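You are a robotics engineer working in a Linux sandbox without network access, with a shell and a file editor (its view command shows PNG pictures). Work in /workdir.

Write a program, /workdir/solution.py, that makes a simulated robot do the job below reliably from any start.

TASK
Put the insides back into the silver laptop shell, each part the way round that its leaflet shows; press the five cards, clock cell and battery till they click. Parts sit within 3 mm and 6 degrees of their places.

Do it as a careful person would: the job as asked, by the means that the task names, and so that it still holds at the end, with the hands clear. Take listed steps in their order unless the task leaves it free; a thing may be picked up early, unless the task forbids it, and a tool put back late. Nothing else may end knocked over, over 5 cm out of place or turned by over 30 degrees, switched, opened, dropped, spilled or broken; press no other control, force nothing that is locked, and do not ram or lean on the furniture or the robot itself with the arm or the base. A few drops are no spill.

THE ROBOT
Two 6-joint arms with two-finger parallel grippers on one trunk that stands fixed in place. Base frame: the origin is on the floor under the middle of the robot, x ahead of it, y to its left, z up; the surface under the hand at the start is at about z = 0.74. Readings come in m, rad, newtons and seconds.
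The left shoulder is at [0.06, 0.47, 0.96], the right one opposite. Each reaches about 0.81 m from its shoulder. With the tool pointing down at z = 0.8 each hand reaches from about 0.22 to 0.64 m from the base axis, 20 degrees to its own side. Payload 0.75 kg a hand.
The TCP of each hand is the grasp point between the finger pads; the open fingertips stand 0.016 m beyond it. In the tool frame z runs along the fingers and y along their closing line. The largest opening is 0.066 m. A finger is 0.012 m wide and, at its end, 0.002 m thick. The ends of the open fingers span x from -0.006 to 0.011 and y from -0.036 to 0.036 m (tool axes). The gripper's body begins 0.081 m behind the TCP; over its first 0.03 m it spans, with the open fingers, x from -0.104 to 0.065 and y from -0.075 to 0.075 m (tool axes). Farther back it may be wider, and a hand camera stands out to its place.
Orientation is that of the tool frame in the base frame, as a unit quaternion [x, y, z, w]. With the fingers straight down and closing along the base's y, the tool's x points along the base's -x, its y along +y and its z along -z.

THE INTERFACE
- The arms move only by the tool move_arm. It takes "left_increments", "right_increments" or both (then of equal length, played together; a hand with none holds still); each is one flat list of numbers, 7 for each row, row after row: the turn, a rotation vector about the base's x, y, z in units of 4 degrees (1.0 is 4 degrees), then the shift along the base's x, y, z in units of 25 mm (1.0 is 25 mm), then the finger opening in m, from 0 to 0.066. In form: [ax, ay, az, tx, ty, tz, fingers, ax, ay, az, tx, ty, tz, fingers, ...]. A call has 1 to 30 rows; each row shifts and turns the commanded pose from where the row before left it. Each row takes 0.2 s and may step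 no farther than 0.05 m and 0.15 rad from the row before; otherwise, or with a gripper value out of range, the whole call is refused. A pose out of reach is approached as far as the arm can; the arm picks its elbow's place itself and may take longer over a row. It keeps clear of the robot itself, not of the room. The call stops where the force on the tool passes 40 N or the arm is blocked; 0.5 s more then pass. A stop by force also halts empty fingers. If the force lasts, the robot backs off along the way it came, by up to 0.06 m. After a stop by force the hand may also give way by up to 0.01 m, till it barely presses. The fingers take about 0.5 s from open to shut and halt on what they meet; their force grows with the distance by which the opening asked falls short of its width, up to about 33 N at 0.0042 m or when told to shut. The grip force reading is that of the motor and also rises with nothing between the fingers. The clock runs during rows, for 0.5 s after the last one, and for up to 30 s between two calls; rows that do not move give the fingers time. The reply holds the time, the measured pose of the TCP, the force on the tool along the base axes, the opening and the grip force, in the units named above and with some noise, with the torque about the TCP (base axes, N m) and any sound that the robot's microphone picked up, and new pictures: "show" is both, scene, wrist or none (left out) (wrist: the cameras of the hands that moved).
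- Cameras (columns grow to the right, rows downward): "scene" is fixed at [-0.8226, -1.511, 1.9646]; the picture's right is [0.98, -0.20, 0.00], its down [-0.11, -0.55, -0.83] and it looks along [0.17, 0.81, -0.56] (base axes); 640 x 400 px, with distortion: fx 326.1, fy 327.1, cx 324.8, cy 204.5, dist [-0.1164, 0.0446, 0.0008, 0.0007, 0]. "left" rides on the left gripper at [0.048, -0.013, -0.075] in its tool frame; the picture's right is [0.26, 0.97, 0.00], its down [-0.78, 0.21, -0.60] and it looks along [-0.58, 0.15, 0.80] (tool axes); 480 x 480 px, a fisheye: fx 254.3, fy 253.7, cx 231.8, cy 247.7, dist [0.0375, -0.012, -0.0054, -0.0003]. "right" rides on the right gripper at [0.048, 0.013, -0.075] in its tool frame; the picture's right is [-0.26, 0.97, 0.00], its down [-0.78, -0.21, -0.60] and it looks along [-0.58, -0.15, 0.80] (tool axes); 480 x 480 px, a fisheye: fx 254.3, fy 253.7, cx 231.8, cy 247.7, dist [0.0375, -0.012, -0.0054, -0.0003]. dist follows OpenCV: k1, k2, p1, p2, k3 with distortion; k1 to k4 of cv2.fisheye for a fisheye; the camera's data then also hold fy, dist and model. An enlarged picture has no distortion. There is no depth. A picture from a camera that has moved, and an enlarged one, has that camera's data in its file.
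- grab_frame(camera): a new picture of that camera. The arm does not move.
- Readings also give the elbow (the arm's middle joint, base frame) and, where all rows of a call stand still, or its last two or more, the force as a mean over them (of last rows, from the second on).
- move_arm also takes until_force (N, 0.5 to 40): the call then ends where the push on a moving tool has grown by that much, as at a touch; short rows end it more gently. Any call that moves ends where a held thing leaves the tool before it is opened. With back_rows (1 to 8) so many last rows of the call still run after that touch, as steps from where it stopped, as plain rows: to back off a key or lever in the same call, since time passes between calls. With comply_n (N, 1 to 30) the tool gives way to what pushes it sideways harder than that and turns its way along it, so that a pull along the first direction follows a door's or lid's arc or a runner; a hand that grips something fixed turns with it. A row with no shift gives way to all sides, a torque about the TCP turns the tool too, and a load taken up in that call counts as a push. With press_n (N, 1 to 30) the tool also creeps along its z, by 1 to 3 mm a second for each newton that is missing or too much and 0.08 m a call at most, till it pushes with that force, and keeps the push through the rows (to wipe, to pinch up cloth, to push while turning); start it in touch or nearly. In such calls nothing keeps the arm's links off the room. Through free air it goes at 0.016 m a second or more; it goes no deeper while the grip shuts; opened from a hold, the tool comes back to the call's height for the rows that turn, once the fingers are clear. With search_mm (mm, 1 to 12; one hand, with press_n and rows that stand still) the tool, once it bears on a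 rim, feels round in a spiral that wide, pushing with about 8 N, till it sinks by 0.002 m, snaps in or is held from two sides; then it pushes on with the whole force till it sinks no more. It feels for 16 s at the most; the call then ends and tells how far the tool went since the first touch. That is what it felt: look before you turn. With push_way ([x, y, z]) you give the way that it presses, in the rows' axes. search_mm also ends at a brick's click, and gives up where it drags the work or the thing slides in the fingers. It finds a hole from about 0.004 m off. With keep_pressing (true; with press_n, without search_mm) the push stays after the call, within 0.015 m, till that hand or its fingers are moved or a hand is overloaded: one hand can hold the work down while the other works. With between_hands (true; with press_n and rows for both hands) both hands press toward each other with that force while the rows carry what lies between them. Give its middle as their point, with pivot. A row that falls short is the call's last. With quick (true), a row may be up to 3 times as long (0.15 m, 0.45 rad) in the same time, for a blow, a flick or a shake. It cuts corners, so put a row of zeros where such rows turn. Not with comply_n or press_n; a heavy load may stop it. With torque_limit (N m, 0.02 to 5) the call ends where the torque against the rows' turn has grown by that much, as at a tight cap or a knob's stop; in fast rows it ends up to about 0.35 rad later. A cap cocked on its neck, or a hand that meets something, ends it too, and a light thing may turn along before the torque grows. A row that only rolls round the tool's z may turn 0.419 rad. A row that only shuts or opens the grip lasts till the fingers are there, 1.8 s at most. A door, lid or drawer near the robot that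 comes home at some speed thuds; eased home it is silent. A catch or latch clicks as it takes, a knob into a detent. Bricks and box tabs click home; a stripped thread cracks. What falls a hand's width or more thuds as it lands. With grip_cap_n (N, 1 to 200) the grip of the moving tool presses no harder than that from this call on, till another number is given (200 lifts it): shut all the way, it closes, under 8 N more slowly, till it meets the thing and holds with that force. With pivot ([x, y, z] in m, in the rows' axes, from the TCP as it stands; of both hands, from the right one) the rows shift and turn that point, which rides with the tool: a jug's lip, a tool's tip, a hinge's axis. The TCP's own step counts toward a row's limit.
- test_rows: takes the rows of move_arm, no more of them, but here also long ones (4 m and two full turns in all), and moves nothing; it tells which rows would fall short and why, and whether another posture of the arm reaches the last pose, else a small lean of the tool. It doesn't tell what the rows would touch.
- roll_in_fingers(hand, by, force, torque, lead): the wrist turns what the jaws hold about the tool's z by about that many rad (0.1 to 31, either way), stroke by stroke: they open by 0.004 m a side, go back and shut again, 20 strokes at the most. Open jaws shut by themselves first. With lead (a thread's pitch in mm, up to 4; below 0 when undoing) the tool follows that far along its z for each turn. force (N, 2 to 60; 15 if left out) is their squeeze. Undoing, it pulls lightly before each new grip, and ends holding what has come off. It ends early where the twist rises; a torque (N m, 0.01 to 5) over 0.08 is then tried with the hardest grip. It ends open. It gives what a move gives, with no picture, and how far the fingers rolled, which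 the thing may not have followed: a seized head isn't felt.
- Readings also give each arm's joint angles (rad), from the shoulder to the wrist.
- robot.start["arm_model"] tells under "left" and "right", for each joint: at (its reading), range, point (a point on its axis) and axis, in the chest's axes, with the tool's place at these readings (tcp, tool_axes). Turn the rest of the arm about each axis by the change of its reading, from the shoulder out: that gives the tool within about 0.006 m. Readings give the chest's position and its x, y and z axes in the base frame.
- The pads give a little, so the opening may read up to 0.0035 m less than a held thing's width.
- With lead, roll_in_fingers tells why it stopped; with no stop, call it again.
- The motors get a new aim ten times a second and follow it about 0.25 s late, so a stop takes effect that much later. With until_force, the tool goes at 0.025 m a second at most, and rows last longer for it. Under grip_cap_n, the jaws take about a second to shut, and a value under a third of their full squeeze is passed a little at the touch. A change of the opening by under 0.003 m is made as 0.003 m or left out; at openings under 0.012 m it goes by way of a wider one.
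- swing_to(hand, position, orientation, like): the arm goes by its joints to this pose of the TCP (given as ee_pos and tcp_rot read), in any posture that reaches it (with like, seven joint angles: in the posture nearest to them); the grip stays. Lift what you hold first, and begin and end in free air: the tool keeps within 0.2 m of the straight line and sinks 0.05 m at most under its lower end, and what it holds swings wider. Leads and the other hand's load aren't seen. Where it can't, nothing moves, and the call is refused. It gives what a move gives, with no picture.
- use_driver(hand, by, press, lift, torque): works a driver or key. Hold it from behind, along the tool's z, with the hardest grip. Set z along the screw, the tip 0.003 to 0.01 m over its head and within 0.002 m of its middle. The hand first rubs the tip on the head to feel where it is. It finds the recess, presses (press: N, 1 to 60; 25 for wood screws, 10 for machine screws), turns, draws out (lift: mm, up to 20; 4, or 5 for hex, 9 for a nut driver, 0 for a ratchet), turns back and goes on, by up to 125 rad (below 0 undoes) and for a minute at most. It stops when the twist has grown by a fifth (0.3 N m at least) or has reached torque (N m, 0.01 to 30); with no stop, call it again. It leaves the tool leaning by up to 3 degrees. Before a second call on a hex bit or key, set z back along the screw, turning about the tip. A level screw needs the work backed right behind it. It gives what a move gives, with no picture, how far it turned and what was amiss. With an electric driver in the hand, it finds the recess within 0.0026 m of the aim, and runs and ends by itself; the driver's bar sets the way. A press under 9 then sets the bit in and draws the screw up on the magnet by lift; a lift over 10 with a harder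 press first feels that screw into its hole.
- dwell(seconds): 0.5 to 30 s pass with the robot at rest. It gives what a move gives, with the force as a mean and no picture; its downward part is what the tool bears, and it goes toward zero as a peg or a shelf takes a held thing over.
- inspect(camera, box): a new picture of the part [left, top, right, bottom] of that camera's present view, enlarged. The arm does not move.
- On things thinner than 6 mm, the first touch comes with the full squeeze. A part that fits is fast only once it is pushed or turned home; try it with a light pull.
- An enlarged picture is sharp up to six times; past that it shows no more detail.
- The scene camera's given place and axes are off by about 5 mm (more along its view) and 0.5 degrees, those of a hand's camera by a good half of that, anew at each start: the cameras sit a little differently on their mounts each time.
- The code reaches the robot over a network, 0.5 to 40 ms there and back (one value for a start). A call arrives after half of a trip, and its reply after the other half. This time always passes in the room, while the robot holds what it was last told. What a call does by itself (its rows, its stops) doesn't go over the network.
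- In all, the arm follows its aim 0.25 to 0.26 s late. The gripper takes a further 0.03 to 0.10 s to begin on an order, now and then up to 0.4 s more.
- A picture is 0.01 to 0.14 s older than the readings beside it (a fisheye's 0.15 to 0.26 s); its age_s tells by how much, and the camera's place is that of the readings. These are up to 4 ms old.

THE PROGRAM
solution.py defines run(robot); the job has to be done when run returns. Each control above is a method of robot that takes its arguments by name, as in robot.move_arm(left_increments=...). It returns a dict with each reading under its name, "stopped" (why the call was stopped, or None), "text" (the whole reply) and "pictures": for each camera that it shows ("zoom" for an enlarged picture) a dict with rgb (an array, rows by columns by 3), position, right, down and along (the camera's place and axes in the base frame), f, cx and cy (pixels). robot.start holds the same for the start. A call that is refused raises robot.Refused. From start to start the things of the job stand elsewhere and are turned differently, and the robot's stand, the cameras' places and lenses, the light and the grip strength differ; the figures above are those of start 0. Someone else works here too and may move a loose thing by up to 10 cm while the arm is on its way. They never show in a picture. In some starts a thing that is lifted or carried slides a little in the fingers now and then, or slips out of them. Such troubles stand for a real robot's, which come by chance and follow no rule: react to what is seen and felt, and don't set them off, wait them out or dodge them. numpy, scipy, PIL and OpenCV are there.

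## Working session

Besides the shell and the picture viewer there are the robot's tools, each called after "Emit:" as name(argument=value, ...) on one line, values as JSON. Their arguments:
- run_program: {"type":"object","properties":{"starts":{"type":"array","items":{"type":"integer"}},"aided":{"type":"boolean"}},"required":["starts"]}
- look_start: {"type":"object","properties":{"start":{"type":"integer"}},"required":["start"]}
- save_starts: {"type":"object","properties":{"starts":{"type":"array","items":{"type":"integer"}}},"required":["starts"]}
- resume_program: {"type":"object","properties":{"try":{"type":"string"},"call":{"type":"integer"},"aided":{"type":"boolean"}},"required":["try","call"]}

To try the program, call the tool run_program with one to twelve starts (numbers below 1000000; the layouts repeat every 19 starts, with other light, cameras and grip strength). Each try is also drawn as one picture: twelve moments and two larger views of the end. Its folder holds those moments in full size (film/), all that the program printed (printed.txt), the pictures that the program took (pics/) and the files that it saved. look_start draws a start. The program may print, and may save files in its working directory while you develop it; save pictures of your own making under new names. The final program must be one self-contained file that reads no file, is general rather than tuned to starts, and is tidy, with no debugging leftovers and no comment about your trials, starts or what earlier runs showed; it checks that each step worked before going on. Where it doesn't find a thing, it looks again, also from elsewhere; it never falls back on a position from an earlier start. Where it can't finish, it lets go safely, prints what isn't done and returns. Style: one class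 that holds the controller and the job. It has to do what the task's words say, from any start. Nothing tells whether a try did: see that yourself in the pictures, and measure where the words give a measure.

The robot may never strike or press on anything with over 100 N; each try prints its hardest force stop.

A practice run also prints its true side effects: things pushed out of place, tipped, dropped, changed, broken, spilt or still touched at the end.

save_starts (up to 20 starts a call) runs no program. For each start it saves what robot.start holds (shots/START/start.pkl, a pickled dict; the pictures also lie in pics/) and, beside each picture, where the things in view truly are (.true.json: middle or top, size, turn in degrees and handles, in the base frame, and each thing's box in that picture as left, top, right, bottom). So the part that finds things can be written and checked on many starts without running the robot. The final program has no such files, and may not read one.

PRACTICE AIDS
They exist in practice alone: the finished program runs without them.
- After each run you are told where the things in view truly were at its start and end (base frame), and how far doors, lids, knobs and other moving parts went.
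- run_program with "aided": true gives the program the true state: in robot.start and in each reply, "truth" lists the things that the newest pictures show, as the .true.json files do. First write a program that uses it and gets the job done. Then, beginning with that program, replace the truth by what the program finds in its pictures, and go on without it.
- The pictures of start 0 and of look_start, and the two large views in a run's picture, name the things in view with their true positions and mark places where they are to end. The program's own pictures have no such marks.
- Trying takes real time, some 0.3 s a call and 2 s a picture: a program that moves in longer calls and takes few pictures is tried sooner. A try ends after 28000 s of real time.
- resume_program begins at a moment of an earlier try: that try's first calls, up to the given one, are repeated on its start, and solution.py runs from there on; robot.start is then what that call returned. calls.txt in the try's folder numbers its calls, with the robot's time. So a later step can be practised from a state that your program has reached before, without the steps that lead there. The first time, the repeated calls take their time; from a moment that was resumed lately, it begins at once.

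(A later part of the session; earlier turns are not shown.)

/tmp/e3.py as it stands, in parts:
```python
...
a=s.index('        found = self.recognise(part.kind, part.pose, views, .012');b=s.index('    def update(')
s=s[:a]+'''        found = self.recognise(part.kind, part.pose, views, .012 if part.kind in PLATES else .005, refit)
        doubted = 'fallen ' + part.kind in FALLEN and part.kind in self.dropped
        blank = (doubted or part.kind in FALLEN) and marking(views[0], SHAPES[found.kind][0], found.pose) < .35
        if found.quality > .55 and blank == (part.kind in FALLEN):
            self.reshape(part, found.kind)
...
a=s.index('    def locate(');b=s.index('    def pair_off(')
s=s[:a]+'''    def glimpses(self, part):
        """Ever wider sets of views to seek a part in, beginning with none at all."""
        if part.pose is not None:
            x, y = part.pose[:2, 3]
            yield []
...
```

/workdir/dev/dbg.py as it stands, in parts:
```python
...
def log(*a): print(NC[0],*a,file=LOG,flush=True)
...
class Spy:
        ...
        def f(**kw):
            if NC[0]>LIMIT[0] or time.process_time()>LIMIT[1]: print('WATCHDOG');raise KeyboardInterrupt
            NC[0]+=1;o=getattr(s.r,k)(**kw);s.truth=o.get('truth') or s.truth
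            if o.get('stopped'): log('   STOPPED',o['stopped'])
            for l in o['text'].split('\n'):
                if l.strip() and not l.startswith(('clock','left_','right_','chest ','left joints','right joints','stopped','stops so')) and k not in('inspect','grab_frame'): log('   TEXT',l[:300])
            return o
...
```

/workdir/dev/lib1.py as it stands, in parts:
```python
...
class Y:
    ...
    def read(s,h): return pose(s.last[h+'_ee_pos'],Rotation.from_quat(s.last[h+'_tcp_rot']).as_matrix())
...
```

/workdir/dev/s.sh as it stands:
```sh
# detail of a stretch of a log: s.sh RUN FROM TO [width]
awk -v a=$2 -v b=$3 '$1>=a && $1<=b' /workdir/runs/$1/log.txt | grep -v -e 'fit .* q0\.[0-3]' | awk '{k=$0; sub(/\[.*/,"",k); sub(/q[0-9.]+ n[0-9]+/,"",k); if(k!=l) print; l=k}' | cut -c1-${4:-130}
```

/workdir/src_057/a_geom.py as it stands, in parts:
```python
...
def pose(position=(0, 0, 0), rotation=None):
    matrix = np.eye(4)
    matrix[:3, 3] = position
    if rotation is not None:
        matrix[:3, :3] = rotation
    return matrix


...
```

```bash
cd /workdir; cat > dev/su2.py <<'EOF'
import sys,glob,re,pickle,os,numpy as np
from types import SimpleNamespace
np.set_printoptions(precision=1,suppress=True)
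for run in sys.argv[1:]:
    if not os.path.exists(run+'/log.txt'): continue
    L=open(run+'/log.txt').read().split('\n')
    st=sorted(int(f[-8:-4]) for f in glob.glob(run+'/state*.pkl'))
    for i,l in enumerate(L):
        if '> stand_up' in l:
            n=int(l.split()[0]);a=[s for s in st if s<=n];b=[s for s in st if s>n]
            if not a or not b: continue
            A,B=(pickle.load(open(run+'/state%04d.pkl'%s,'rb'))[0] for s in (a[-1],b[0]))
            kind=l.split()[-1]
            p=[p for p in A['parts'] if kind in p.kind][0];p=p.lying or p
            loc=np.linalg.inv(A['shell'].pose)@p.pose
            foot=p.pose@[.035 if kind=='caddy' else .064,0,0,1]
            mv=((B['shell'].pose@np.linalg.inv(A['shell'].pose)@foot-foot)[:3]@p.pose[:3,0])*1e3
            nxt=[x for x in L[i:] if x and int(x.split()[0])>b[0] and '  at ' in x][:1]
            if not nxt or not nxt[0].endswith('90)'): continue
            est=np.array(re.findall(r'at \[([^|]*)\|',nxt[0])[0].split(),float)/1e3+(0,0,.74)
            print(run[5:],n,kind,'at %4.0f %4.0f'%tuple(loc[:2,3]*1e3),'moved %.1f'%mv,'stands at',(np.linalg.inv(B['shell'].pose)@np.r_[est,1])[:3]*1e3,nxt[0][nxt[0].index('('):])
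EOF
python3 dev/su2.py runs/05[3-7]_start*
```

```text
055_start2 729 caddy at  220   58 moved 4.1 stands at [188.9  83.5  -0.1] ([0.303, 0.173, 0.775], 88.0, 90)
055_start2 913 drive at -249  -11 moved 4.4 stands at [-190.7   -2.4   -0. ] ([0.38, -0.184, 0.804], 89.0, 90)
055_start4 633 caddy at -220  -10 moved 2.2 stands at [-189.9  -10.9   -0.1] ([0.349, 0.24, 0.775], 94.0, 90)
055_start4 728 drive at  249  -61 moved 4.2 stands at [191.3 -61.5  -0.1] ([0.31, -0.14, 0.804], -86.0, 90)
056_start10 851 caddy at -220  -22 moved 4.1 stands at [-189.7  -20.8   -0.1] ([0.317, 0.232, 0.775], 85.0, 90)
056_start11 1035 caddy at -220  -11 moved 3.9 stands at [-190.3  -11.7   -0.1] ([0.37, 0.322, 0.775], 93.0, 90)
056_start11 1089 drive at  249  -98 moved 6.1 stands at [ 190.6 -112.    -0. ] ([0.293, -0.056, 0.804], -88.0, 90)
056_start12 797 caddy at -220  -10 moved 5.0 stands at [-190.2    8.5   -0.1] ([0.378, 0.319, 0.775], 88.0, 90)
056_start12 853 drive at  249  -49 moved 2.2 stands at [192.4 -47.9  -0.3] ([0.31, -0.058, 0.804], 89.0, 90)
056_start3 622 caddy at -220  -23 moved 4.4 stands at [-189.   -18.5   -0. ] ([0.355, 0.186, 0.775], 87.0, 90)
056_start3 681 drive at  249  -38 moved 2.8 stands at [191.1 -43.6  -0.1] ([0.31, -0.191, 0.804], 87.0, 90)
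056_start6 626 caddy at -220  -59 moved 4.5 stands at [-188.9  -59.7   -0.2] ([0.37, 0.128, 0.775], 92.0, 90)
056_start6 677 drive at  249  -86 moved 4.4 stands at [191.1 -89.8  -0.2] ([0.352, -0.249, 0.804], 91.0, 90)
056_start8 681 caddy at -232  -61 moved 4.6 stands at [-190.1  -62.    -0.1] ([0.278, 0.166, 0.775], 92.0, 90)
056_start8 737 drive at  249  -61 moved 2.9 stands at [191.5 -68.1   0. ] ([0.287, -0.211, 0.804], 92.0, 90)
056_start9 889 caddy at -220  -59 moved 4.9 stands at [-189.2  -55.    -0.1] ([0.362, 0.223, 0.775], 91.0, 90)
057_start13 1039 caddy at -220   25 moved 10.4 stands at [-189.2   21.5   -0.1] ([0.367, 0.116, 0.775], 91.0, 90)
057_start13 1092 drive at  145  -66 moved 6.8 stands at [192.1 -61.2  -0.1] ([0.29, -0.258, 0.804], -89.0, 90)
057_start14 618 caddy at -220  -58 moved 6.5 stands at [-188.9  -49.    -0.1] ([0.385, 0.151, 0.775], 90.0, 90)
057_start14 939 drive at  249  -49 moved 14.0 stands at [192.7 -48.7  -0.2] ([0.352, -0.018, 0.804], -110.0, 90)
057_start15 706 caddy at -220  -34 moved 4.2 stands at [-190.2  -35.    -0.1] ([0.351, 0.274, 0.775], 88.0, 90)
057_start15 771 drive at  259  -63 moved 6.5 stands at [192.1 -59.6  -0.2] ([0.31, -0.1, 0.804], 88.0, 90)
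057_start16 818 caddy at -220  -10 moved 4.4 stands at [-190.4  -14.8   -0.1] ([0.381, 0.29, 0.775], 86.0, 90)
057_start16 896 drive at  249  -61 moved 6.9 stands at [192.1 -59.9  -0.2] ([0.309, -0.082, 0.804], -94.0, 90)
057_start17 663 caddy at -220  -10 moved 3.8 stands at [-189.9  -17.1   -0.1] ([0.342, 0.232, 0.775], 86.0, 90)
057_start17 872 drive at  249  -13 moved 9.5 stands at [192.6 -14.   -0.1] ([0.315, -0.132, 0.804], -96.0, 90)
```

```bash
cd /workdir; bash dev/s.sh 057_start16 1180 1620 150 | grep -v -e STATE -e 'TEXT heard: snap' | head -150
```

```text
1190    lower h 8.9 miss [-0.5  0.1 -8.9 -2.2] bear 4.3/2.9
1191    hop miss [-0.6  0.2 -9.  -0.7]
1198    lower h 8.6 miss [ 0.6 -0.1 -8.6  4.2] bear 3.0/2.9
1199    hop miss [ 1.3 -0.7 -8.6  8.3]
1208    lower h 8.0 miss [-0.7  0.2 -8.  -5. ] bear 3.5/2.9
1209    hop miss [ 1.1  0.4 -8.5 10.9]
1218    lower h 7.3 miss [-0.1  0.2 -7.3  0.1] bear 5.1/2.9
1219    hop miss [-0.6 -2.2 -7.5  1.9]
1226    lower h 7.2 miss [-0.6  0.  -7.2 -2.1] bear 3.2/2.9
1227    hop miss [ 1.3  0.1 -7.2  3.7]
1230    lower h 7.2 miss [ 0.9  0.3 -7.2  0.8] bear 3.3/2.9
1231    hop miss [-0.   1.3 -7.6 -2.4]
1241    lower h 7.5 miss [ 0.  -0.  -7.5 -0.8] bear 2.9/2.9
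1242    hop miss [ 0.4 -1.2 -7.3  5.2]
1244    lower h 7.5 miss [-0.8 -0.4 -7.5 -1. ] bear 4.8/2.9
1245    hop miss [ 0.4  0.6 -7.5  0.5]
1247    lower h 7.4 miss [ 0.3  0.6 -7.4 -1.1] bear 3.4/2.9
1248    hop miss [-0.4 -0.7 -7.4  2.3]
1260    lower h 7.5 miss [-0.2  0.6 -7.5  2.5] bear 3.4/2.9
1261    hop miss [ 0.7 -0.8 -7.5 -3.2]
1264    lower h 7.4 miss [ 0.7 -0.5 -7.4 -1.5] bear 3.7/2.9
1265    hop miss [ 0.8  2.1 -7.4 -0.4]
1268    lower h 7.3 miss [ 0.6  2.  -7.3 -2.2] bear 3.1/2.9
1269    hop miss [-0.1 -2.4 -7.7  3.6]
1277    lower h 7.2 miss [-0.4 -0.1 -7.2 -0.7] bear 3.3/2.9
1282      fit ? q0.85 n741 [0.9 -0.1 -0.4 | -0.0 -0.0 0.0] z-0.6
1282      fit battery q0.82 n202 [0.1 1.0 3.1 | 0.8 -0.1 0.7] z-736.9
1282    inspect battery True [1.1 0.4 8.2 | -0.0 -4.4 0.2][1.1 0.4 0.0 | -0.0 -0.0 0.2]
1290   SETBACK in press it did not click
1290 LETGO RuntimeError: it did not click
1291  > follow_shell
1293      fit ? q0.83 n904 [-0.1 0.3 -0.1 | -0.1 -0.1 -0.2] z-0.3
1295      fit ? q0.84 n791 [-0.2 -0.2 -0.4 | -0.1 -0.0 0.1] z-0.7
1295      fit battery q0.96 n232 [2.2 1.9 3.6 | 0.9 -1.2 0.4] z-736.4
1297      fit ? q0.84 n788 [-0.2 -0.4 -0.4 | -0.0 -0.1 0.1] z-0.7
1297      fit battery q0.88 n571 [2.3 1.5 3.5 | -0.7 -2.4 0.6] z-736.5
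1297    inspect battery False [2.5 1.4 4.0 | -0.5 -2.4 0.5][2.5 1.4 4.0 | -0.5 -2.4 0.5]
1299   at [481.8 91.9 8.7 | -2.5 -2.4 -94.7] ([0.48, 0.095, 0.758], -94.0, 3)
1299    route battery c0.9 left w44 tip[ 0.3 -0.  10.5] lean12 
1299  > pick battery
1301      fit battery q0.89 n159 [0.0 0.1 2.5 | -0.0 0.3 -0.5] z11.3
1304    lower h -1.2 miss [ 1.  -1.   1.2  2.3] bear 2.2/5.2
1305    hop miss [-1.2 -0.7 -2.5 -1.5]
1307    lower h -1.0 miss [ 0.5 -1.1  1.  -0.2] bear 1.9/5.2
1308    pinch gap 43.7 F 32.9
1310      fit battery q0.91 n231 [0.3 0.8 -3.0 | 0.9 -0.4 0.1] z20.3
1310    route battery c0.4 left w44 tip[-0.7 -0.6 13.5] lean12 
1310  > insert left
1312      fit battery q0.92 n232 [-0.2 0.2 0.5 | -0.6 -1.1 0.7] z30.1
1313      fit ? q0.82 n382 [0.1 0.2 -0.4 | -0.2 -0.3 -0.2] z-0.7
1327    lower h 6.2 miss [-0.8 -0.3 -6.2 -2.1] bear 6.0/2.5
1328    hop miss [-0.9 -0.1 -6.3 -2.1]
1336    lower h 6.4 miss [-0.8 -0.3 -6.4 -1.9] bear 3.0/2.5
1337    hop miss [-0.4 -0.9 -6.6 -3.1]
1344    lower h 6.6 miss [-0.3 -0.6 -6.6 -0. ] bear 3.3/2.5
1345    hop miss [-0.   0.3 -6.6  0. ]
1347    lower h 6.6 miss [-0.   0.4 -6.6  1.4] bear 2.5/2.5
1348    hop miss [-0.5 -0.5 -6.7 -2.6]
1352    lower h 6.7 miss [ 0.4  0.6 -6.7  4.5] bear 2.8/2.5
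1353    hop miss [ 1.8  1.3 -7.2 -2.8]
1362    lower h 6.7 miss [ 1.1  1.3 -6.7  1.6] bear 3.4/2.5
1363    hop miss [ 0.4 -1.5 -7.4  5.9]
1371    lower h 6.6 miss [-0.1  0.2 -6.6  0.2] bear 4.0/2.5
1372    hop miss [-0.1 -0.5 -7.  -1.3]
1381    lower h 6.9 miss [-0.2  0.2 -6.9 -1.3] bear 3.2/2.5
1382    hop miss [ 1.2  1.2 -7.   2.9]
1385    lower h 6.9 miss [ 1.   1.2 -6.9  2.9] bear 2.7/2.5
1386    hop miss [-1.2 -0.6 -6.9  1.2]
1397    lower h 6.7 miss [-0.2 -0.3 -6.7  0.2] bear 2.6/2.5
1398    hop miss [ 0.5 -0.  -7.2 -2.8]
1407    lower h 5.6 miss [-0.   0.7 -5.6 -0. ] bear 3.8/2.5
1412      fit ? q0.83 n773 [0.3 -0.1 -0.3 | -0.1 -0.0 0.0] z-0.6
1412      fit battery q0.87 n217 [1.8 0.9 3.1 | 0.7 -0.9 0.4] z-736.9
1414      fit ? q0.85 n770 [-0.0 -0.5 -0.7 | -0.0 -0.1 0.2] z-0.9
1414      fit battery q0.88 n536 [1.9 0.3 2.7 | -0.7 -1.6 0.2] z-737.3
1414    inspect battery True [2.3 0.0 4.3 | -0.3 -2.4 -0.3][1.9 0.3 0.0 | -0.0 -0.0 0.2]
1421    STOPPED stopped in row 8 (left hand): the force on the tool passed its limit at 40 N (the readings are from after the stop); the commanded pos
1422   SETBACK in press it did not click
1422 LETGO RuntimeError: it did not click
1422  > follow_shell
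1424      fit ? q0.82 n885 [0.2 0.7 -0.2 | -0.1 -0.0 -0.3] z-0.5
1426      fit ? q0.82 n758 [-0.0 -0.2 -0.5 | -0.1 -0.0 0.1] z-0.8
1426      fit battery q0.94 n227 [3.6 1.9 3.2 | 1.1 -0.6 0.4] z-736.8
1426    inspect battery False [3.7 1.8 3.4 | 1.0 -0.9 0.4][3.6 1.9 3.2 | 1.1 -0.6 0.4]
1428   at [482.0 90.3 8.7 | -0.1 -2.4 -94.9] ([0.479, 0.093, 0.758], -94.0, 3)
1428    route battery c0.9 left w44 tip[ 0.3 -0.  10.5] lean12 
1428  > pick battery
1430      fit battery q0.85 n151 [-0.0 0.0 1.3 | -0.1 -0.0 -0.2] z10.0
1433    lower h -0.2 miss [0.  0.7 0.2 1.6] bear 2.0/5.1
1434    pinch gap 43.7 F 33.2
1436      fit battery q0.88 n222 [0.5 1.3 -0.1 | 2.1 -1.2 0.2] z19.6
1436    route battery c0.5 left w44 tip[ 1.3 -0.9 11.3] lean11 
1436  > insert left
1438      fit battery q0.93 n242 [0.3 -0.3 -0.8 | -1.5 -1.5 0.5] z29.7
1439      fit ? q0.79 n386 [0.2 -0.0 -0.6 | -0.3 -0.3 -0.1] z-0.9
1449    lower h 7.6 miss [-0.7 -0.4 -7.6 -6.1] bear 3.1/2.5
1450    hop miss [ 0.3  0.1 -7.5  4. ]
1454    lower h 7.2 miss [ 0.2  0.4 -7.2  2.5] bear 3.2/2.5
1455    hop miss [-0.4 -0.1 -7.5 -6.2]
1461    lower h 7.5 miss [ 0.1 -0.1 -7.5 -0.5] bear 3.8/2.5
1462    hop miss [ 0.8  0.6 -7.3  2.5]
1464    lower h 7.3 miss [ 0.8  0.7 -7.3  2.4] bear 2.8/2.5
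1465    hop miss [-0.1 -1.  -7.3  2.5]
1470    lower h 7.2 miss [-0.6  0.2 -7.2 -3.2] bear 2.6/2.5
1471    hop miss [ 0.8 -0.2 -7.4 -0.4]
1481    lower h 7.4 miss [ 0.4  0.7 -7.4  2.1] bear 3.6/2.5
1482    hop miss [-0.7  0.1 -7.2  0.7]
1486    lower h 7.1 miss [ 0.3 -0.8 -7.1  2.4] bear 3.6/2.5
1487    hop miss [-0.4 -0.6 -7.2  0.8]
1495    lower h 7.2 miss [-0.5  0.2 -7.2 -6.1] bear 3.1/2.5
1496    hop miss [ 0.5 -0.1 -7.4 -2. ]
1497    lower h 6.5 miss [-0.2  0.9 -6.5 -6.2] bear 2.8/2.5
1498    hop miss [ -0.3  -1.7 -10.7   2.3]
1503    lower h 7.3 miss [-0.2  0.1 -7.3  2.5] bear 2.6/2.5
1504    hop miss [ 0.2  0.5 -7.8 -7.6]
1508    lower h 7.2 miss [-0.1  0.3 -7.2 -0.6] bear 4.2/2.5
1509    hop miss [ 0.7 -1.2 -7.5  3.9]
1522    lower h 6.8 miss [-0.6 -0.  -6.8 -0.4] bear 2.9/2.5
1523    hop miss [-1.8 -1.7 -6.9 -0.3]
1530    lower h 6.9 miss [-1.2 -1.1 -6.9 -1.1] bear 3.3/2.5
1535      fit ? q0.83 n755 [0.1 -1.1 -0.4 | -0.1 -0.1 -0.2] z-0.7
1535      fit battery q0.93 n209 [-1.2 0.5 2.5 | 0.8 -1.8 0.8] z-737.5
1535    inspect battery True [-0.2 0.3 7.8 | 0.3 -6.0 0.5][-0.2 0.3 0.0 | 0.0 0.0 0.5]
1537   at [479.6 96.0 10.2 | 0.3 -0.8 -95.2] ([0.476, 0.098, 0.754], -95.0, 0)
1537    route battery c0.9 left w44 tip[ 0.3 -0.  10.5] lean12 
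1537  > pick battery
1539      fit battery q0.91 n154 [0.7 0.3 0.9 | 0.0 0.2 -0.1] z11.1
1544    lower h -0.4 miss [-0.5  0.6  0.4  3.6] bear 2.8/4.9
1545    pinch gap 43.5 F 32.8
1546    STOPPED stopped in row 4 (left hand): the held thing left the tool; the commanded pose is now the measured one
1546 LETGO RuntimeError: it slipped out of the fingers
1547  > follow_shell
1549      fit ? q0.88 n868 [0.0 1.3 0.1 | 0.0 -0.0 -0.1] z-0.2
1551      fit ? q0.87 n849 [0.2 -0.2 -0.1 | -0.0 -0.0 0.1] z-0.4
1551      fit battery q0.99 n234 [-1.1 1.7 2.9 | 1.4 -1.6 0.2] z-737.1
1551    inspect battery True [-2.1 1.6 4.0 | 1.1 0.7 0.2][-1.1 1.7 0.0 | -0.0 0.0 0.2]
1557    press battery True
1560      fit hinge q0.69 n394 [-0.8 1.1 0.2 | 0.2 -0.3 0.4] z-2.2
1562      fit hinge q0.87 n477 [1.1 -0.4 0.4 | -0.1 0.0 0.5] z-2.7
1564      fit hinge q0.81 n567 [0.0 -0.0 -0.1 | 0.4 -0.2 -0.0] z-2.3
1566      fit hinge q0.81 n483 [0.1 -0.2 -0.7 | -0.4 -0.5 -0.2] z-3.4
1568      fit hinge q0.87 n395 [0.2 -0.3 -0.3 | 0.8 0.6 -0.1] z-3.7
1568   at [612.2 425.2 -3.7 | 0.0 0.8 153.1] ([0.606, 0.429, 0.766], -26.0, 0) ([0.593, 0.289, 0.766], -6.0, 0)
1568    route hinge c0.5 left w6 tip[12.  -0.1 25.5] lean-6 
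1568  > pick hinge
1570      fit hinge q0.73 n454 [-0.1 -0.0 0.5 | -0.7 -0.1 -0.0] z-3.2
1574    lower h 0.4 miss [-0.3  0.4 -0.4 -1.8] bear 2.0/4.7
1575    pinch gap 5.0 F 17.5
1577      fit hinge q0.63 n326 [-0.1 -0.5 0.1 | -0.3 -0.4 1.0] z12.6
1577    route hinge c0.2 left w6 tip[12.3 -1.4 26.9] lean-6 
```

```bash
cd /workdir; bash dev/s.sh 057_start16 1100 1192 150 | grep -v -e STATE -e 'TEXT heard: snap' | tail -32; for r in runs/05[5-7]_start*; do echo "$r: $(awk '/> pick battery/{f=1} /pick hinge/{f=0} f&&/   lower/{printf "%s ", $4} f&&/inspect battery/{printf "<%s %s %s %s %s> ",$4,$5,$6,$7,$10} f&&/press/{printf "%s; ",$4}' $r/log.txt 2>/dev/null)"; done | cut -c1-260
```

```text
1118    lower h -0.8 miss [-0.6  0.1  0.8  2.3] bear 2.9/5.1
1119    pinch gap 23.1 F 23.1
1121      fit speaker q0.92 n289 [0.1 0.3 -0.2 | -0.3 1.4 -0.1] z16.9
1121    route speaker c0.5 right w24 tip[-0.2  0.2  5.8] lean18 
1121  > insert right
1125      fit speaker q0.81 n247 [-0.6 0.1 -0.3 | 1.7 0.4 0.1] z28.9
1126      fit ? q0.70 n197 [0.3 -0.1 -0.7 | 0.0 -0.0 -0.1] z-1.0
1143    lower h 0.1 miss [ 0.3  0.  -0.1 -6.9] bear 5.1/4.7
1148      fit ? q0.69 n362 [0.1 0.2 -0.9 | 0.0 -0.0 -0.0] z-1.2
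1148      fit speaker q0.92 n140 [0.2 0.1 1.2 | 0.7 0.3 0.2] z-738.8
1150      fit ? q0.62 n520 [-0.5 -0.1 -1.2 | 0.1 -0.2 0.1] z-1.5
1150      fit speaker q0.87 n399 [0.4 0.1 -0.1 | 0.4 -0.6 0.3] z-740.1
1150    inspect speaker True [-0.4 -0.1 -0.1 | -0.9 -0.9 -179.6][-0.4 -0.1 0.0 | 0.0 0.0 -179.7]
1152   at [608.0 38.9 -2.4 | -0.3 0.2 -84.5] ([0.605, 0.042, 0.749], -84.0, 0)
1152    route battery c6.1 left w44 tip[-89.3  -0.   12. ] lean30 RELAY [588.0 158.9 -2.4 | -0.4 0.1 -69.5] TOW
1152  > pick battery
1155      fit battery q0.98 n322 [0.3 -1.5 1.2 | 0.1 -0.2 -0.1] z-1.2
1158    lower h 0.0 miss [-0.4  0.9 -0.  -2.6] bear 2.5/4.8
1159    pinch gap 43.7 F 33.3
1165   at [585.3 154.5 -1.2 | -1.2 -0.7 -70.3] ([0.583, 0.158, 0.749], -70.0, 0)
1165    route battery c1.0 left w44 tip[ 0.4 -0.  11. ] lean18 
1165  > pick battery
1167      fit battery q0.97 n238 [-0.5 0.0 -0.5 | -0.2 0.2 0.1] z-1.7
1171    lower h 0.0 miss [ 0.1 -1.1 -0.  -0.4] bear 2.8/5.2
1172    pinch gap 43.7 F 32.9
1174      fit battery q0.93 n240 [0.4 0.4 -0.4 | -0.2 -0.5 0.0] z9.0
1174    route battery c0.4 left w44 tip[-0.9 -0.5 11.6] lean17 
1174  > insert left
1176      fit battery q0.92 n236 [0.2 1.0 2.0 | 0.3 -1.2 0.8] z33.2
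1177      fit ? q0.82 n402 [0.3 -0.0 -0.5 | -0.2 -0.3 -0.1] z-0.8
1190    lower h 8.9 miss [-0.5  0.1 -8.9 -2.2] bear 4.3/2.9
1191    hop miss [-0.6  0.2 -9.  -0.7]
runs/055_start2: -1.8 -2.2 -3.0 -3.5 -0.8 0.4 -5.1 0.4 8.7 -0.7 1.3 0.0 0.2 0.4 17.3 17.0 17.2 17.0 16.8 16.7 16.7 12.3 <False [-1.2 2.6 10.7 0.7> -2.1 0.1 7.5 7.4 7.3 7.3 6.9 6.9 <False [-2.5 -13.7 -1.9 -5.9> -0.9 -0.1 -0.1 0.4 0.0 0.1 -1.0 0.1 -0.7 -0.2 0.2 
runs/055_start4: 5.5 4.5 -0.8 -1.5 -0.5 7.7 7.3 7.8 4.0 <True [-0.9 0.2 1.3 -0.6> True; 
runs/056_start10: -5.1 -2.6 6.2 6.5 7.0 6.6 6.6 6.4 6.9 7.0 6.6 6.4 6.8 6.2 6.3 <True [-0.6 -0.7 2.3 -0.3> True; 
runs/056_start11: 0.4 7.8 4.7 <False [-1.5 2.0 2.8 -1.0> 0.3 8.1 7.4 7.2 7.4 7.2 7.4 7.4 7.4 6.0 6.1 5.8 <False [-1.2 1.9 3.3 -1.3> -0.6 8.7 8.4 8.4 5.9 <False [-1.4 2.1 3.3 -0.5> 0.0 <False [-1.2 2.1 3.7 0.0> -0.6 <False [-1.3 2.9 3.3 -0.0> -1.7 0.3 <True [-1
runs/056_start12: -2.9 -2.1 -0.2 8.7 8.2 5.7 <False [-0.2 1.5 3.5 -0.7> -0.8 <False [-0.5 1.7 3.1 -0.5> -1.1 0.4 <True [-0.7 3.0 3.4 0.2> -1.8 -3.0 9.8 9.3 8.2 6.2 <True [-0.1 1.3 3.5 -0.4> -0.2 9.1 8.8 7.9 7.6 7.2 6.7 6.6 6.2 <True [-1.6 2.1 7.6 1.2> 0.1 9.6 
runs/056_start3: -0.6 2.5 <True [-0.6 -0.1 1.7 -0.3> True; 
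runs/056_start6: -1.1 -0.7 -0.5 2.3 <True [0.1 1.5 4.1 -2.2> True; 
runs/056_start8: 0.1 3.4 <True [-0.8 0.4 1.4 -0.1> True; 
runs/056_start9: 0.2 -0.3 7.9 6.8 6.7 6.3 6.8 6.1 5.1 <True [-0.9 -0.8 1.8 -0.0> True; 
runs/057_start1: 
runs/057_start13: -1.7 -2.4 -0.7 8.5 3.9 <True [-1.1 1.0 3.5 -0.0> True; 
runs/057_start14: 
runs/057_start15: -0.7 7.5 5.4 <True [0.2 0.8 6.7 -4.9> True; 
runs/057_start16: 0.0 0.0 8.9 8.6 8.0 7.3 7.2 7.2 7.5 7.5 7.4 7.5 7.4 7.3 7.2 <True [1.1 0.4 8.2 -4.4> press; <False [2.5 1.4 4.0 -2.4> -1.2 -1.0 6.2 6.4 6.6 6.6 6.7 6.7 6.6 6.9 6.9 6.7 5.6 <True [2.3 0.0 4.3 -2.4> press; <False [3.7 1.8 3.4 -0.9> -0.2 7.6 7.2
runs/057_start17: -1.7 -2.1 -2.7 -2.2 3.6 <True [-0.1 0.8 6.6 -4.3> True; 
runs/057_start3: 
```

```bash
cd /workdir; grep -l search_mm -r dev src_* runs/*/solution.py 2>/dev/null | head; ls dev; bash dev/s.sh 057_start17 660 1010 150 | grep -v -e STATE -e 'TEXT heard: snap' -e 'hop miss' | head -120
```

```text
dev/t21.py
runs/040_start9/solution.py
F.pkl
Fb.pkl
ba.py
body.pkl
c1.py
c2.py
c3.py
cal3.pkl
cal3.py
cal4.py
ce.py
dbg.py
dortho.py
dpick.py
dshow.py
e1.py
e2.py
e3.py
e4.py
e5.py
e6.py
e7.py
e8.py
e9.py
ef.py
fg.py
fg2.py
fg3.py
fg4.py
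fing.py
fingers.pkl
flip.py
full1.py
h1.py
h2.py
h3.py
h4.py
hinges.pkl
id1.py
id2.py
id3.py
ih.py
job.py
k1.py
k2.py
k3.py
k4.py
kerr.py
kin.py
lag.py
leaf.png
lg.sh
lib0.py
lib1.py
lib2.py
m1.py
mk.sh
mo.py
off.py
p1.py
p2.py
p3.py
p4.py
pl1.py
plot.py
r_part.py
r_shell.py
rf.py
ro.py
s.sh
s19.py
sf.py
sheet.py
shell_ba.pkl
shell_sw.pkl
shm.py
show.py
sm.py
st.py
stitch.py
su.py
su2.py
sub.py
sw.py
sweep.py
t1.py
t10.py
t11.py
t12.py
t13.py
t14.py
t16.py
t17.py
t18.py
t19.py
t2.py
t20.py
t21.py
t22.py
t23.py
t24.py
t25.py
t3.py
t30.py
t31.py
t32.py
t33.py
t34.py
t35.py
t4.py
t5.py
t6.py
t7.py
t8.py
t9.py
v1.py
v2.py
v3.py
v4.py
v5.py
v6.py
v7.py
v8.py
vis.py
661    shove left 94.7 to [349.9 265.6 -0.2 | 0.0 0.3 -93.6]
663   at [343.6 267.3 0.1 | -0.2 0.4 -93.2] ([0.344, 0.267, 0.745], -93.0, 0)
663  > stand_up caddy
666    lower h -0.2 miss [-0.2 -0.9  0.2 -4. ] bear 4.1/6.2
671  > follow_shell
673      fit ? q0.89 n1003 [3.8 -0.3 -0.9 | 0.0 -0.1 0.2] z-0.4
675      fit upright caddy q0.92 n137 [-0.2 -0.3 -0.1 | 0.0 0.2 -0.9] z0.4
675   at [340.4 232.2 0.4 | 0.1 0.1 -94.3] ([0.342, 0.232, 0.775], 86.0, 90)
675    route upright caddy c0.4 left w9 tip[-0.  -0.1 48.5] lean6 
675  > pick upright caddy
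677      fit upright caddy q0.87 n345 [-0.2 0.8 -0.0 | -0.0 0.0 0.9] z0.4
681    lower h -0.5 miss [ 0.3  0.2  0.5 -7. ] bear 2.5/5.5
682    pinch gap 8.6 F 32.6
684      fit upright caddy q0.95 n207 [3.4 -0.8 -0.4 | -0.8 -2.9 0.2] z16.2
684    route upright caddy c0.2 left w9 tip[-0.7 -0.2 49.2] lean5 
684  > insert left
686      fit upright caddy q0.78 n167 [1.4 -0.5 -0.1 | -0.3 -1.1 0.3] z38.1
687      fit ? q0.78 n939 [1.3 0.5 -0.2 | 0.1 -0.0 -0.1] z0.3
699    lower h 2.5 miss [ 0.9 -0.5 -2.5 -1.8] bear 5.2/5.0
709    lower h 2.9 miss [-0.1  0.8 -2.9  0.5] bear 5.6/5.0
714    lower h 2.7 miss [-0.3  0.9 -2.7 -0.9] bear 5.2/5.0
719    lower h 2.4 miss [-0.2 -0.5 -2.4 -1.8] bear 6.8/5.0
731    lower h 2.3 miss [-0.8  0.9 -2.3 -1.2] bear 6.5/5.0
738    lower h 2.5 miss [ 0.2  0.3 -2.5  2.8] bear 6.7/5.0
748    lower h 2.4 miss [-0.   0.2 -2.4  1.3] bear 6.5/5.0
756    lower h 2.5 miss [-0.7  1.2 -2.5 -0.3] bear 6.0/5.0
765    lower h 2.2 miss [ 0.1  0.6 -2.2  4.2] bear 7.7/5.0
775    lower h 2.5 miss [-0.3 -0.3 -2.5  2. ] bear 6.0/5.0
784    lower h 2.6 miss [ 0.1  0.9 -2.6  1.5] bear 5.7/5.0
792    lower h 2.5 miss [-0.4  0.5 -2.5  1.2] bear 7.5/5.0
801    lower h 3.3 miss [-0.7  0.7 -3.3 -1.5] bear 5.4/5.0
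801  > lay_down left
807      fit ? q0.84 n570 [-0.7 -0.2 -0.9 | -0.0 -0.0 0.3] z-0.4
807      fit caddy q1.00 n158 [-0.1 -0.2 0.3 | -0.5 0.1 0.1] z-739.7
807    inspect caddy True [-0.1 -0.2 0.4 | -0.7 0.1 0.0][-0.1 -0.2 0.0 | 0.0 -0.0 0.1]
809   at [275.1 -262.3 -1.0 | 0.0 0.2 25.3] ([0.275, -0.262, 0.747], -155.0, 0)
814    lower h -0.9 miss [0.1 0.4 0.9 2.2] bear 3.5/6.2
816    shove right 88.5 to [289.6 -352.9 -1.0 | -0.0 0.2 45.6]
818   at [292.3 -342.4 -1.2 | -0.1 0.5 45.5] ([0.292, -0.342, 0.747], -135.0, 0)
822    lower h -0.5 miss [ 0.6  0.4  0.5 -1.9] bear 2.6/5.5
824    shove right 27.2 to [279.3 -323.3 -1.2 | -0.2 0.5 56.3]
826   at [275.0 -327.0 -0.9 | -0.0 0.3 55.9] ([0.275, -0.326, 0.747], -124.0, 0)
829    lower h -0.1 miss [1.7 0.5 0.1 5.9] bear 3.5/6.2
831    shove right 137.8 to [319.2 -207.1 -0.9 | -0.1 0.3 86.7]
833   at [317.9 -210.8 -0.6 | 0.1 -0.0 86.0] ([0.318, -0.211, 0.747], -94.0, 0)
833  > stand_up drive
836    lower h -0.7 miss [ 1.2  0.6  0.7 -0.5] bear 4.0/6.2
841  > follow_shell
843      fit ? q0.88 n925 [-2.3 -0.9 -0.0 | -0.1 0.1 -0.5] z0.5
845      fit drive q1.00 n317 [-14.1 5.4 -1.6 | 0.0 -0.1 -2.8] z-1.1
845   at [311.7 -224.6 -1.1 | 0.1 -0.0 83.9] ([0.312, -0.224, 0.747], -96.0, 0)
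849    lower h 0.0 miss [ 0.9 -0.5 -0.  -3.6] bear 3.3/5.9
851    shove right 20.6 to [317.1 -204.6 -1.1 | 0.1 -0.0 86.3]
853   at [314.7 -210.0 -0.8 | 0.2 -0.1 86.0] ([0.315, -0.21, 0.747], -94.0, 0)
853  > stand_up drive
856    lower h -1.2 miss [ 0.9  1.3  1.2 -2.7] bear 3.4/6.4
861  > follow_shell
863      fit ? q0.89 n941 [-5.7 -1.5 -0.0 | -0.1 0.1 -0.5] z0.5
865      fit drive q1.00 n314 [-8.6 6.0 -1.4 | 0.0 0.1 -3.0] z-0.9
865   at [308.1 -218.2 -0.9 | -0.0 0.1 83.3] ([0.308, -0.218, 0.747], -97.0, 0)
868    lower h -0.9 miss [1.3 1.4 0.9 1.7] bear 2.8/5.9
870    shove right 20.3 to [314.5 -198.8 -0.9 | -0.0 0.1 85.7]
872   at [312.3 -201.6 -0.7 | 0.2 -0.1 85.9] ([0.313, -0.202, 0.747], -94.0, 0)
872  > stand_up drive
875    lower h -0.6 miss [ 1.1  0.2  0.6 -4. ] bear 3.4/5.9
880  > follow_shell
882      fit ? q0.89 n936 [-9.6 -1.8 -0.1 | -0.1 0.0 -0.9] z0.4
884      fit drive q0.41 n122 [-11.9 -6.4 0.4 | 0.0 -0.0 6.0] z0.9
884      fit upright drive q1.00 n75 [-1.0 -1.4 -0.1 | 0.0 -0.0 -0.5] z0.4
884   at [315.6 -132.4 0.4 | 0.0 -0.0 84.3] ([0.315, -0.132, 0.804], -96.0, 90)
884    route upright drive c0.4 right w13 tip[ -0.    0.3 105. ] lean12 
884  > pick upright drive
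886      fit upright drive q0.88 n157 [-0.5 0.5 -0.1 | 0.0 0.1 -0.4] z0.3
891    lower h -1.2 miss [ 1.4  0.6  1.2 -1.4] bear 2.5/5.3
894    lower h 0.1 miss [-0.  -0.1 -0.1  1.6] bear 2.7/5.3
895    pinch gap 12.0 F 33.0
897      fit upright drive q0.52 n38 [1.1 0.4 0.0 | -0.2 0.2 0.3] z14.6
897    route upright drive c0.2 right w13 tip[ -0.4  -0.5 105.9] lean13 
897  > insert right
899      fit upright drive q0.50 n37 [-0.9 0.3 -0.0 | 0.0 -0.0 1.2] z35.6
900      fit ? q0.74 n1207 [0.2 -0.6 -0.4 | -0.2 0.1 0.1] z0.1
916    lower h 0.3 miss [ 0.1 -0.4 -0.3 -5.2] bear 5.1/4.3
916  > lay_down right
922      fit ? q0.90 n579 [0.0 0.7 -0.0 | -0.0 0.0 -0.0] z0.5
922      fit drive q1.00 n418 [4.4 0.4 -0.9 | -0.0 0.2 -0.7] z-740.8
922    inspect drive False [-15.1 0.2 -0.8 | -0.0 0.2 -0.4][-15.1 0.2 -0.8 | -0.0 0.2 -0.4]
924   at [336.3 -77.4 3.3 | -0.0 0.2 84.5] ([0.337, -0.077, 0.751], -95.0, 0)
924  > nudge drive
927    lower h -0.3 miss [ 1.6  0.   0.3 -4.8] bear 3.7/6.1
929    shove right 17.5 to [337.9 -59.9 3.3 | -0.0 0.2 84.5]
931      fit ? q0.88 n646 [0.2 -0.3 -0.1 | -0.1 0.0 -0.0] z0.4
931      fit drive q1.00 n415 [-0.1 0.3 -0.9 | 0.1 -0.2 0.1] z-740.9
931    inspect drive True [-0.1 0.2 -0.9 | -0.3 -0.3 0.2][-0.1 0.3 0.0 | -0.0 0.0 0.1]
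933   at [624.2 360.9 1.2 | -0.2 -0.2 68.1] ([0.625, 0.361, 0.746], -112.0, 0) ([0.591, -0.095, 0.746], -82.0, 0)
933    route speaker c0.7 left w24 tip[ 0.  -0.3  5. ] lean-12 
933  > pick speaker
935      fit speaker q0.96 n548 [0.1 -0.1 -1.6 | 0.0 -0.2 -0.0] z-0.4
939    lower h 0.2 miss [ 0.8  0.1 -0.2 -3.5] bear 2.9/5.8
940    pinch gap 23.0 F 22.8
942      fit speaker q0.93 n364 [0.1 0.3 0.3 | -0.1 0.3 -0.2] z14.6
942    route speaker c0.3 left w24 tip[-0.1 -0.7  5.7] lean-12 
942  > insert left
945      fit speaker q0.87 n324 [-0.0 -0.1 0.1 | -0.1 0.1 0.1] z32.5
946      fit ? q0.66 n327 [-0.5 -0.3 -0.2 | -0.1 0.1 0.1] z0.3
962    lower h -0.3 miss [-0.7 -0.3  0.3  1.1] bear 5.7/5.2
967      fit ? q0.60 n271 [-0.3 -0.2 -0.3 | 0.0 0.0 -0.1] z0.2
967      fit speaker q0.99 n134 [-0.0 -0.3 1.0 | 0.2 -0.2 0.2] z-739.0
969      fit ? q0.59 n397 [0.3 -0.1 -0.3 | 0.1 0.2 0.1] z0.3
969      fit speaker q0.91 n340 [0.0 -0.3 0.4 | 0.2 -0.7 0.3] z-739.6
969    inspect speaker True [-0.1 0.3 0.4 | -1.1 -0.2 -179.7][-0.0 0.3 0.0 | -0.0 0.0 -179.7]
972   at [590.4 -96.4 -0.1 | 0.1 0.2 97.6] ([0.454, 0.171, 0.75], -95.0, 0) ([0.591, -0.095, 0.746], -82.0, 0)
972    route speaker c1.2 right w24 tip[-0.  -0.5  6. ] lean24 
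972  > pick speaker
976      fit speaker q1.00 n369 [0.2 0.8 -0.1 | -0.0 -0.2 0.0] z-0.2
979    lower h -0.4 miss [-0.2  0.4  0.4  2. ] bear 2.1/5.5
980    pinch gap 23.0 F 22.6
982      fit speaker q1.00 n266 [-0.3 -0.2 -0.3 | -0.3 0.4 0.1] z15.8
982    route speaker c0.4 right w24 tip[ 0.3 -1.2  7. ] lean24 
982  > insert right
984      fit speaker q0.81 n181 [-0.3 -0.5 -0.6 | -3.0 0.8 -0.4] z32.0
```

```bash
cd /workdir; cat dev/t21.py; grep -n -i -e search -e spiral -e felt runs/040_start9/log.txt runs/040_start9/printed.txt | head -20 | cut -c1-400; cat dev/flip.py | head -40
```

```text
def hover(a,part):
    a.locate(part);leg=a.plan(part);a.pick(part,leg);hand=leg.hand
    hold=a.held[hand];home=part.home
    target = part.base.pose @ home
    a.travel(hand, shifted(target @ inverse(hold.place), UP * .026), wait=1)
    a.measure_hold(hand, .002)
    view = a.snapshot(hand, target[:3, 3], a.span(part) + .04)
    view = hide(view, [apply(a.tip(hand) @ hold.place, corners([solid])) for solid in part.solids])
    return hand,a.register(part.base, [view]) @ home
def run(robot):
    a=begin(robot,'038_start9/state0080.pkl');p=a.parts[0]
    h,goal=hover(a,p);hold=a.held[h]
    for off in((0,0),(2,0),(0,-2),(-1.5,1.5),(3,2)):
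        g=shifted(goal,np.r_[off,0]*MM)
        a.move(h,shifted(g@inverse(hold.place),UP*.026));a.move(h,shifted(g@inverse(hold.place),UP*.015),pace=.004)
        for k in range(3):
            miss,steps=a.steering(h,g);log('align',miss*1e3)
            a.send(h,[a.aim[h]+steps@(miss*(1,1,0,1))],{})
        log('off',off,a.steering(h,goal)[0]*1e3)
        a.send(h,[a.aim[h]]*10,dict(press_n=2,push_way=[0,0,-1]));log('press2',a.steering(h,goal)[0]*1e3,a.force(h),a.reading['clock'])
        a.send(h,[a.aim[h]]*10,dict(press_n=9,search_mm=4,push_way=[0,0,-1]));log('search',a.steering(h,goal)[0]*1e3,a.force(h),a.reading['clock'])
        a.aim[h]=a.joints(h)
        a.move(h,shifted(a.tip(h),UP*.025),pace=.004);log('up',a.steering(h,goal)[0]*1e3)
        a.measure_hold(h,.002)
        view = a.snapshot(h, goal[:3, 3], a.span(p) + .04)
        view = hide(view, [apply(a.tip(h) @ hold.place, corners([solid])) for solid in p.solids]);goal=a.register(p.base,[view])@p.home
runs/040_start9/log.txt:37:102 search [-1.2  0.8  1.8  5.2] [ 4.6  0.3 10.7] 193.0
runs/040_start9/log.txt:57:112 search [-5.3  0.9 -5.7 -3.7] [ 2.1 -1.1  1.2] 204.0
runs/040_start9/log.txt:75:122 search [ -2.1   3.7  -0.6 -11.7] [10.1 -2.2  9.3] 230.3
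runs/040_start9/log.txt:93:132 search [ 0.2 -1.4  5.  -8. ] [ 6.1 -2.2 10.1] 256.3
runs/040_start9/log.txt:111:142 search [ -9.8  -0.3  -0.7 -42.3] [ 7.8 -1.7  7.4] 281.9
def which(robot):
    import glob
    for f in glob.glob('/workdir/shots/*/start.pkl'):
        s=pickle.load(open(f,'rb'))
        if max(norm(np.subtract(s[h+'_ee_pos'],robot.start[h+'_ee_pos'])) for h in HANDS)<.0006: return int(f.split('/')[-2])
def flips(a,kinds):
    a.calibrate();a.sweep()
    for k in kinds:
        p=[p for p in a.parts if p.kind==k.strip('!') and not p.placed][0]
        if k[0]=='!':
            try:
                for _ in range(3):
                    a.locate(p);log('DEVFLIP',k);n=a.tip_over;done=[]
                    a.tip_over=lambda h:(n(h),done.append(1))
                    a.reshape(p,'fallen '+k[1:]);q=_fit0[0]=1
                    try: a.fetch(p)
                    finally: a.reshape(p,k[1:]);a.tip_over=n;_fit0[0]=0
                    if done: break
            except a.troubles as e: log('DEVFAIL',e);a.let_go()
            a.dropped.add(p.kind);p.shunned=[]
        a.work_on(p)
_fit0=[0];_refit=refit
def refit(solids,guess,views,doubt,error=4*MM):
    return SimpleNamespace(pose=guess,quality=1,count=99) if _fit0[0] else _refit(solids,guess,views,doubt,error)
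def run(robot):
    n=which(robot);a=begin(robot);log('START',n)
    try:
        if n in FLIPS: flips(a,FLIPS[n])
        else: a.run()
    except KeyboardInterrupt: pass
    report(a)
```

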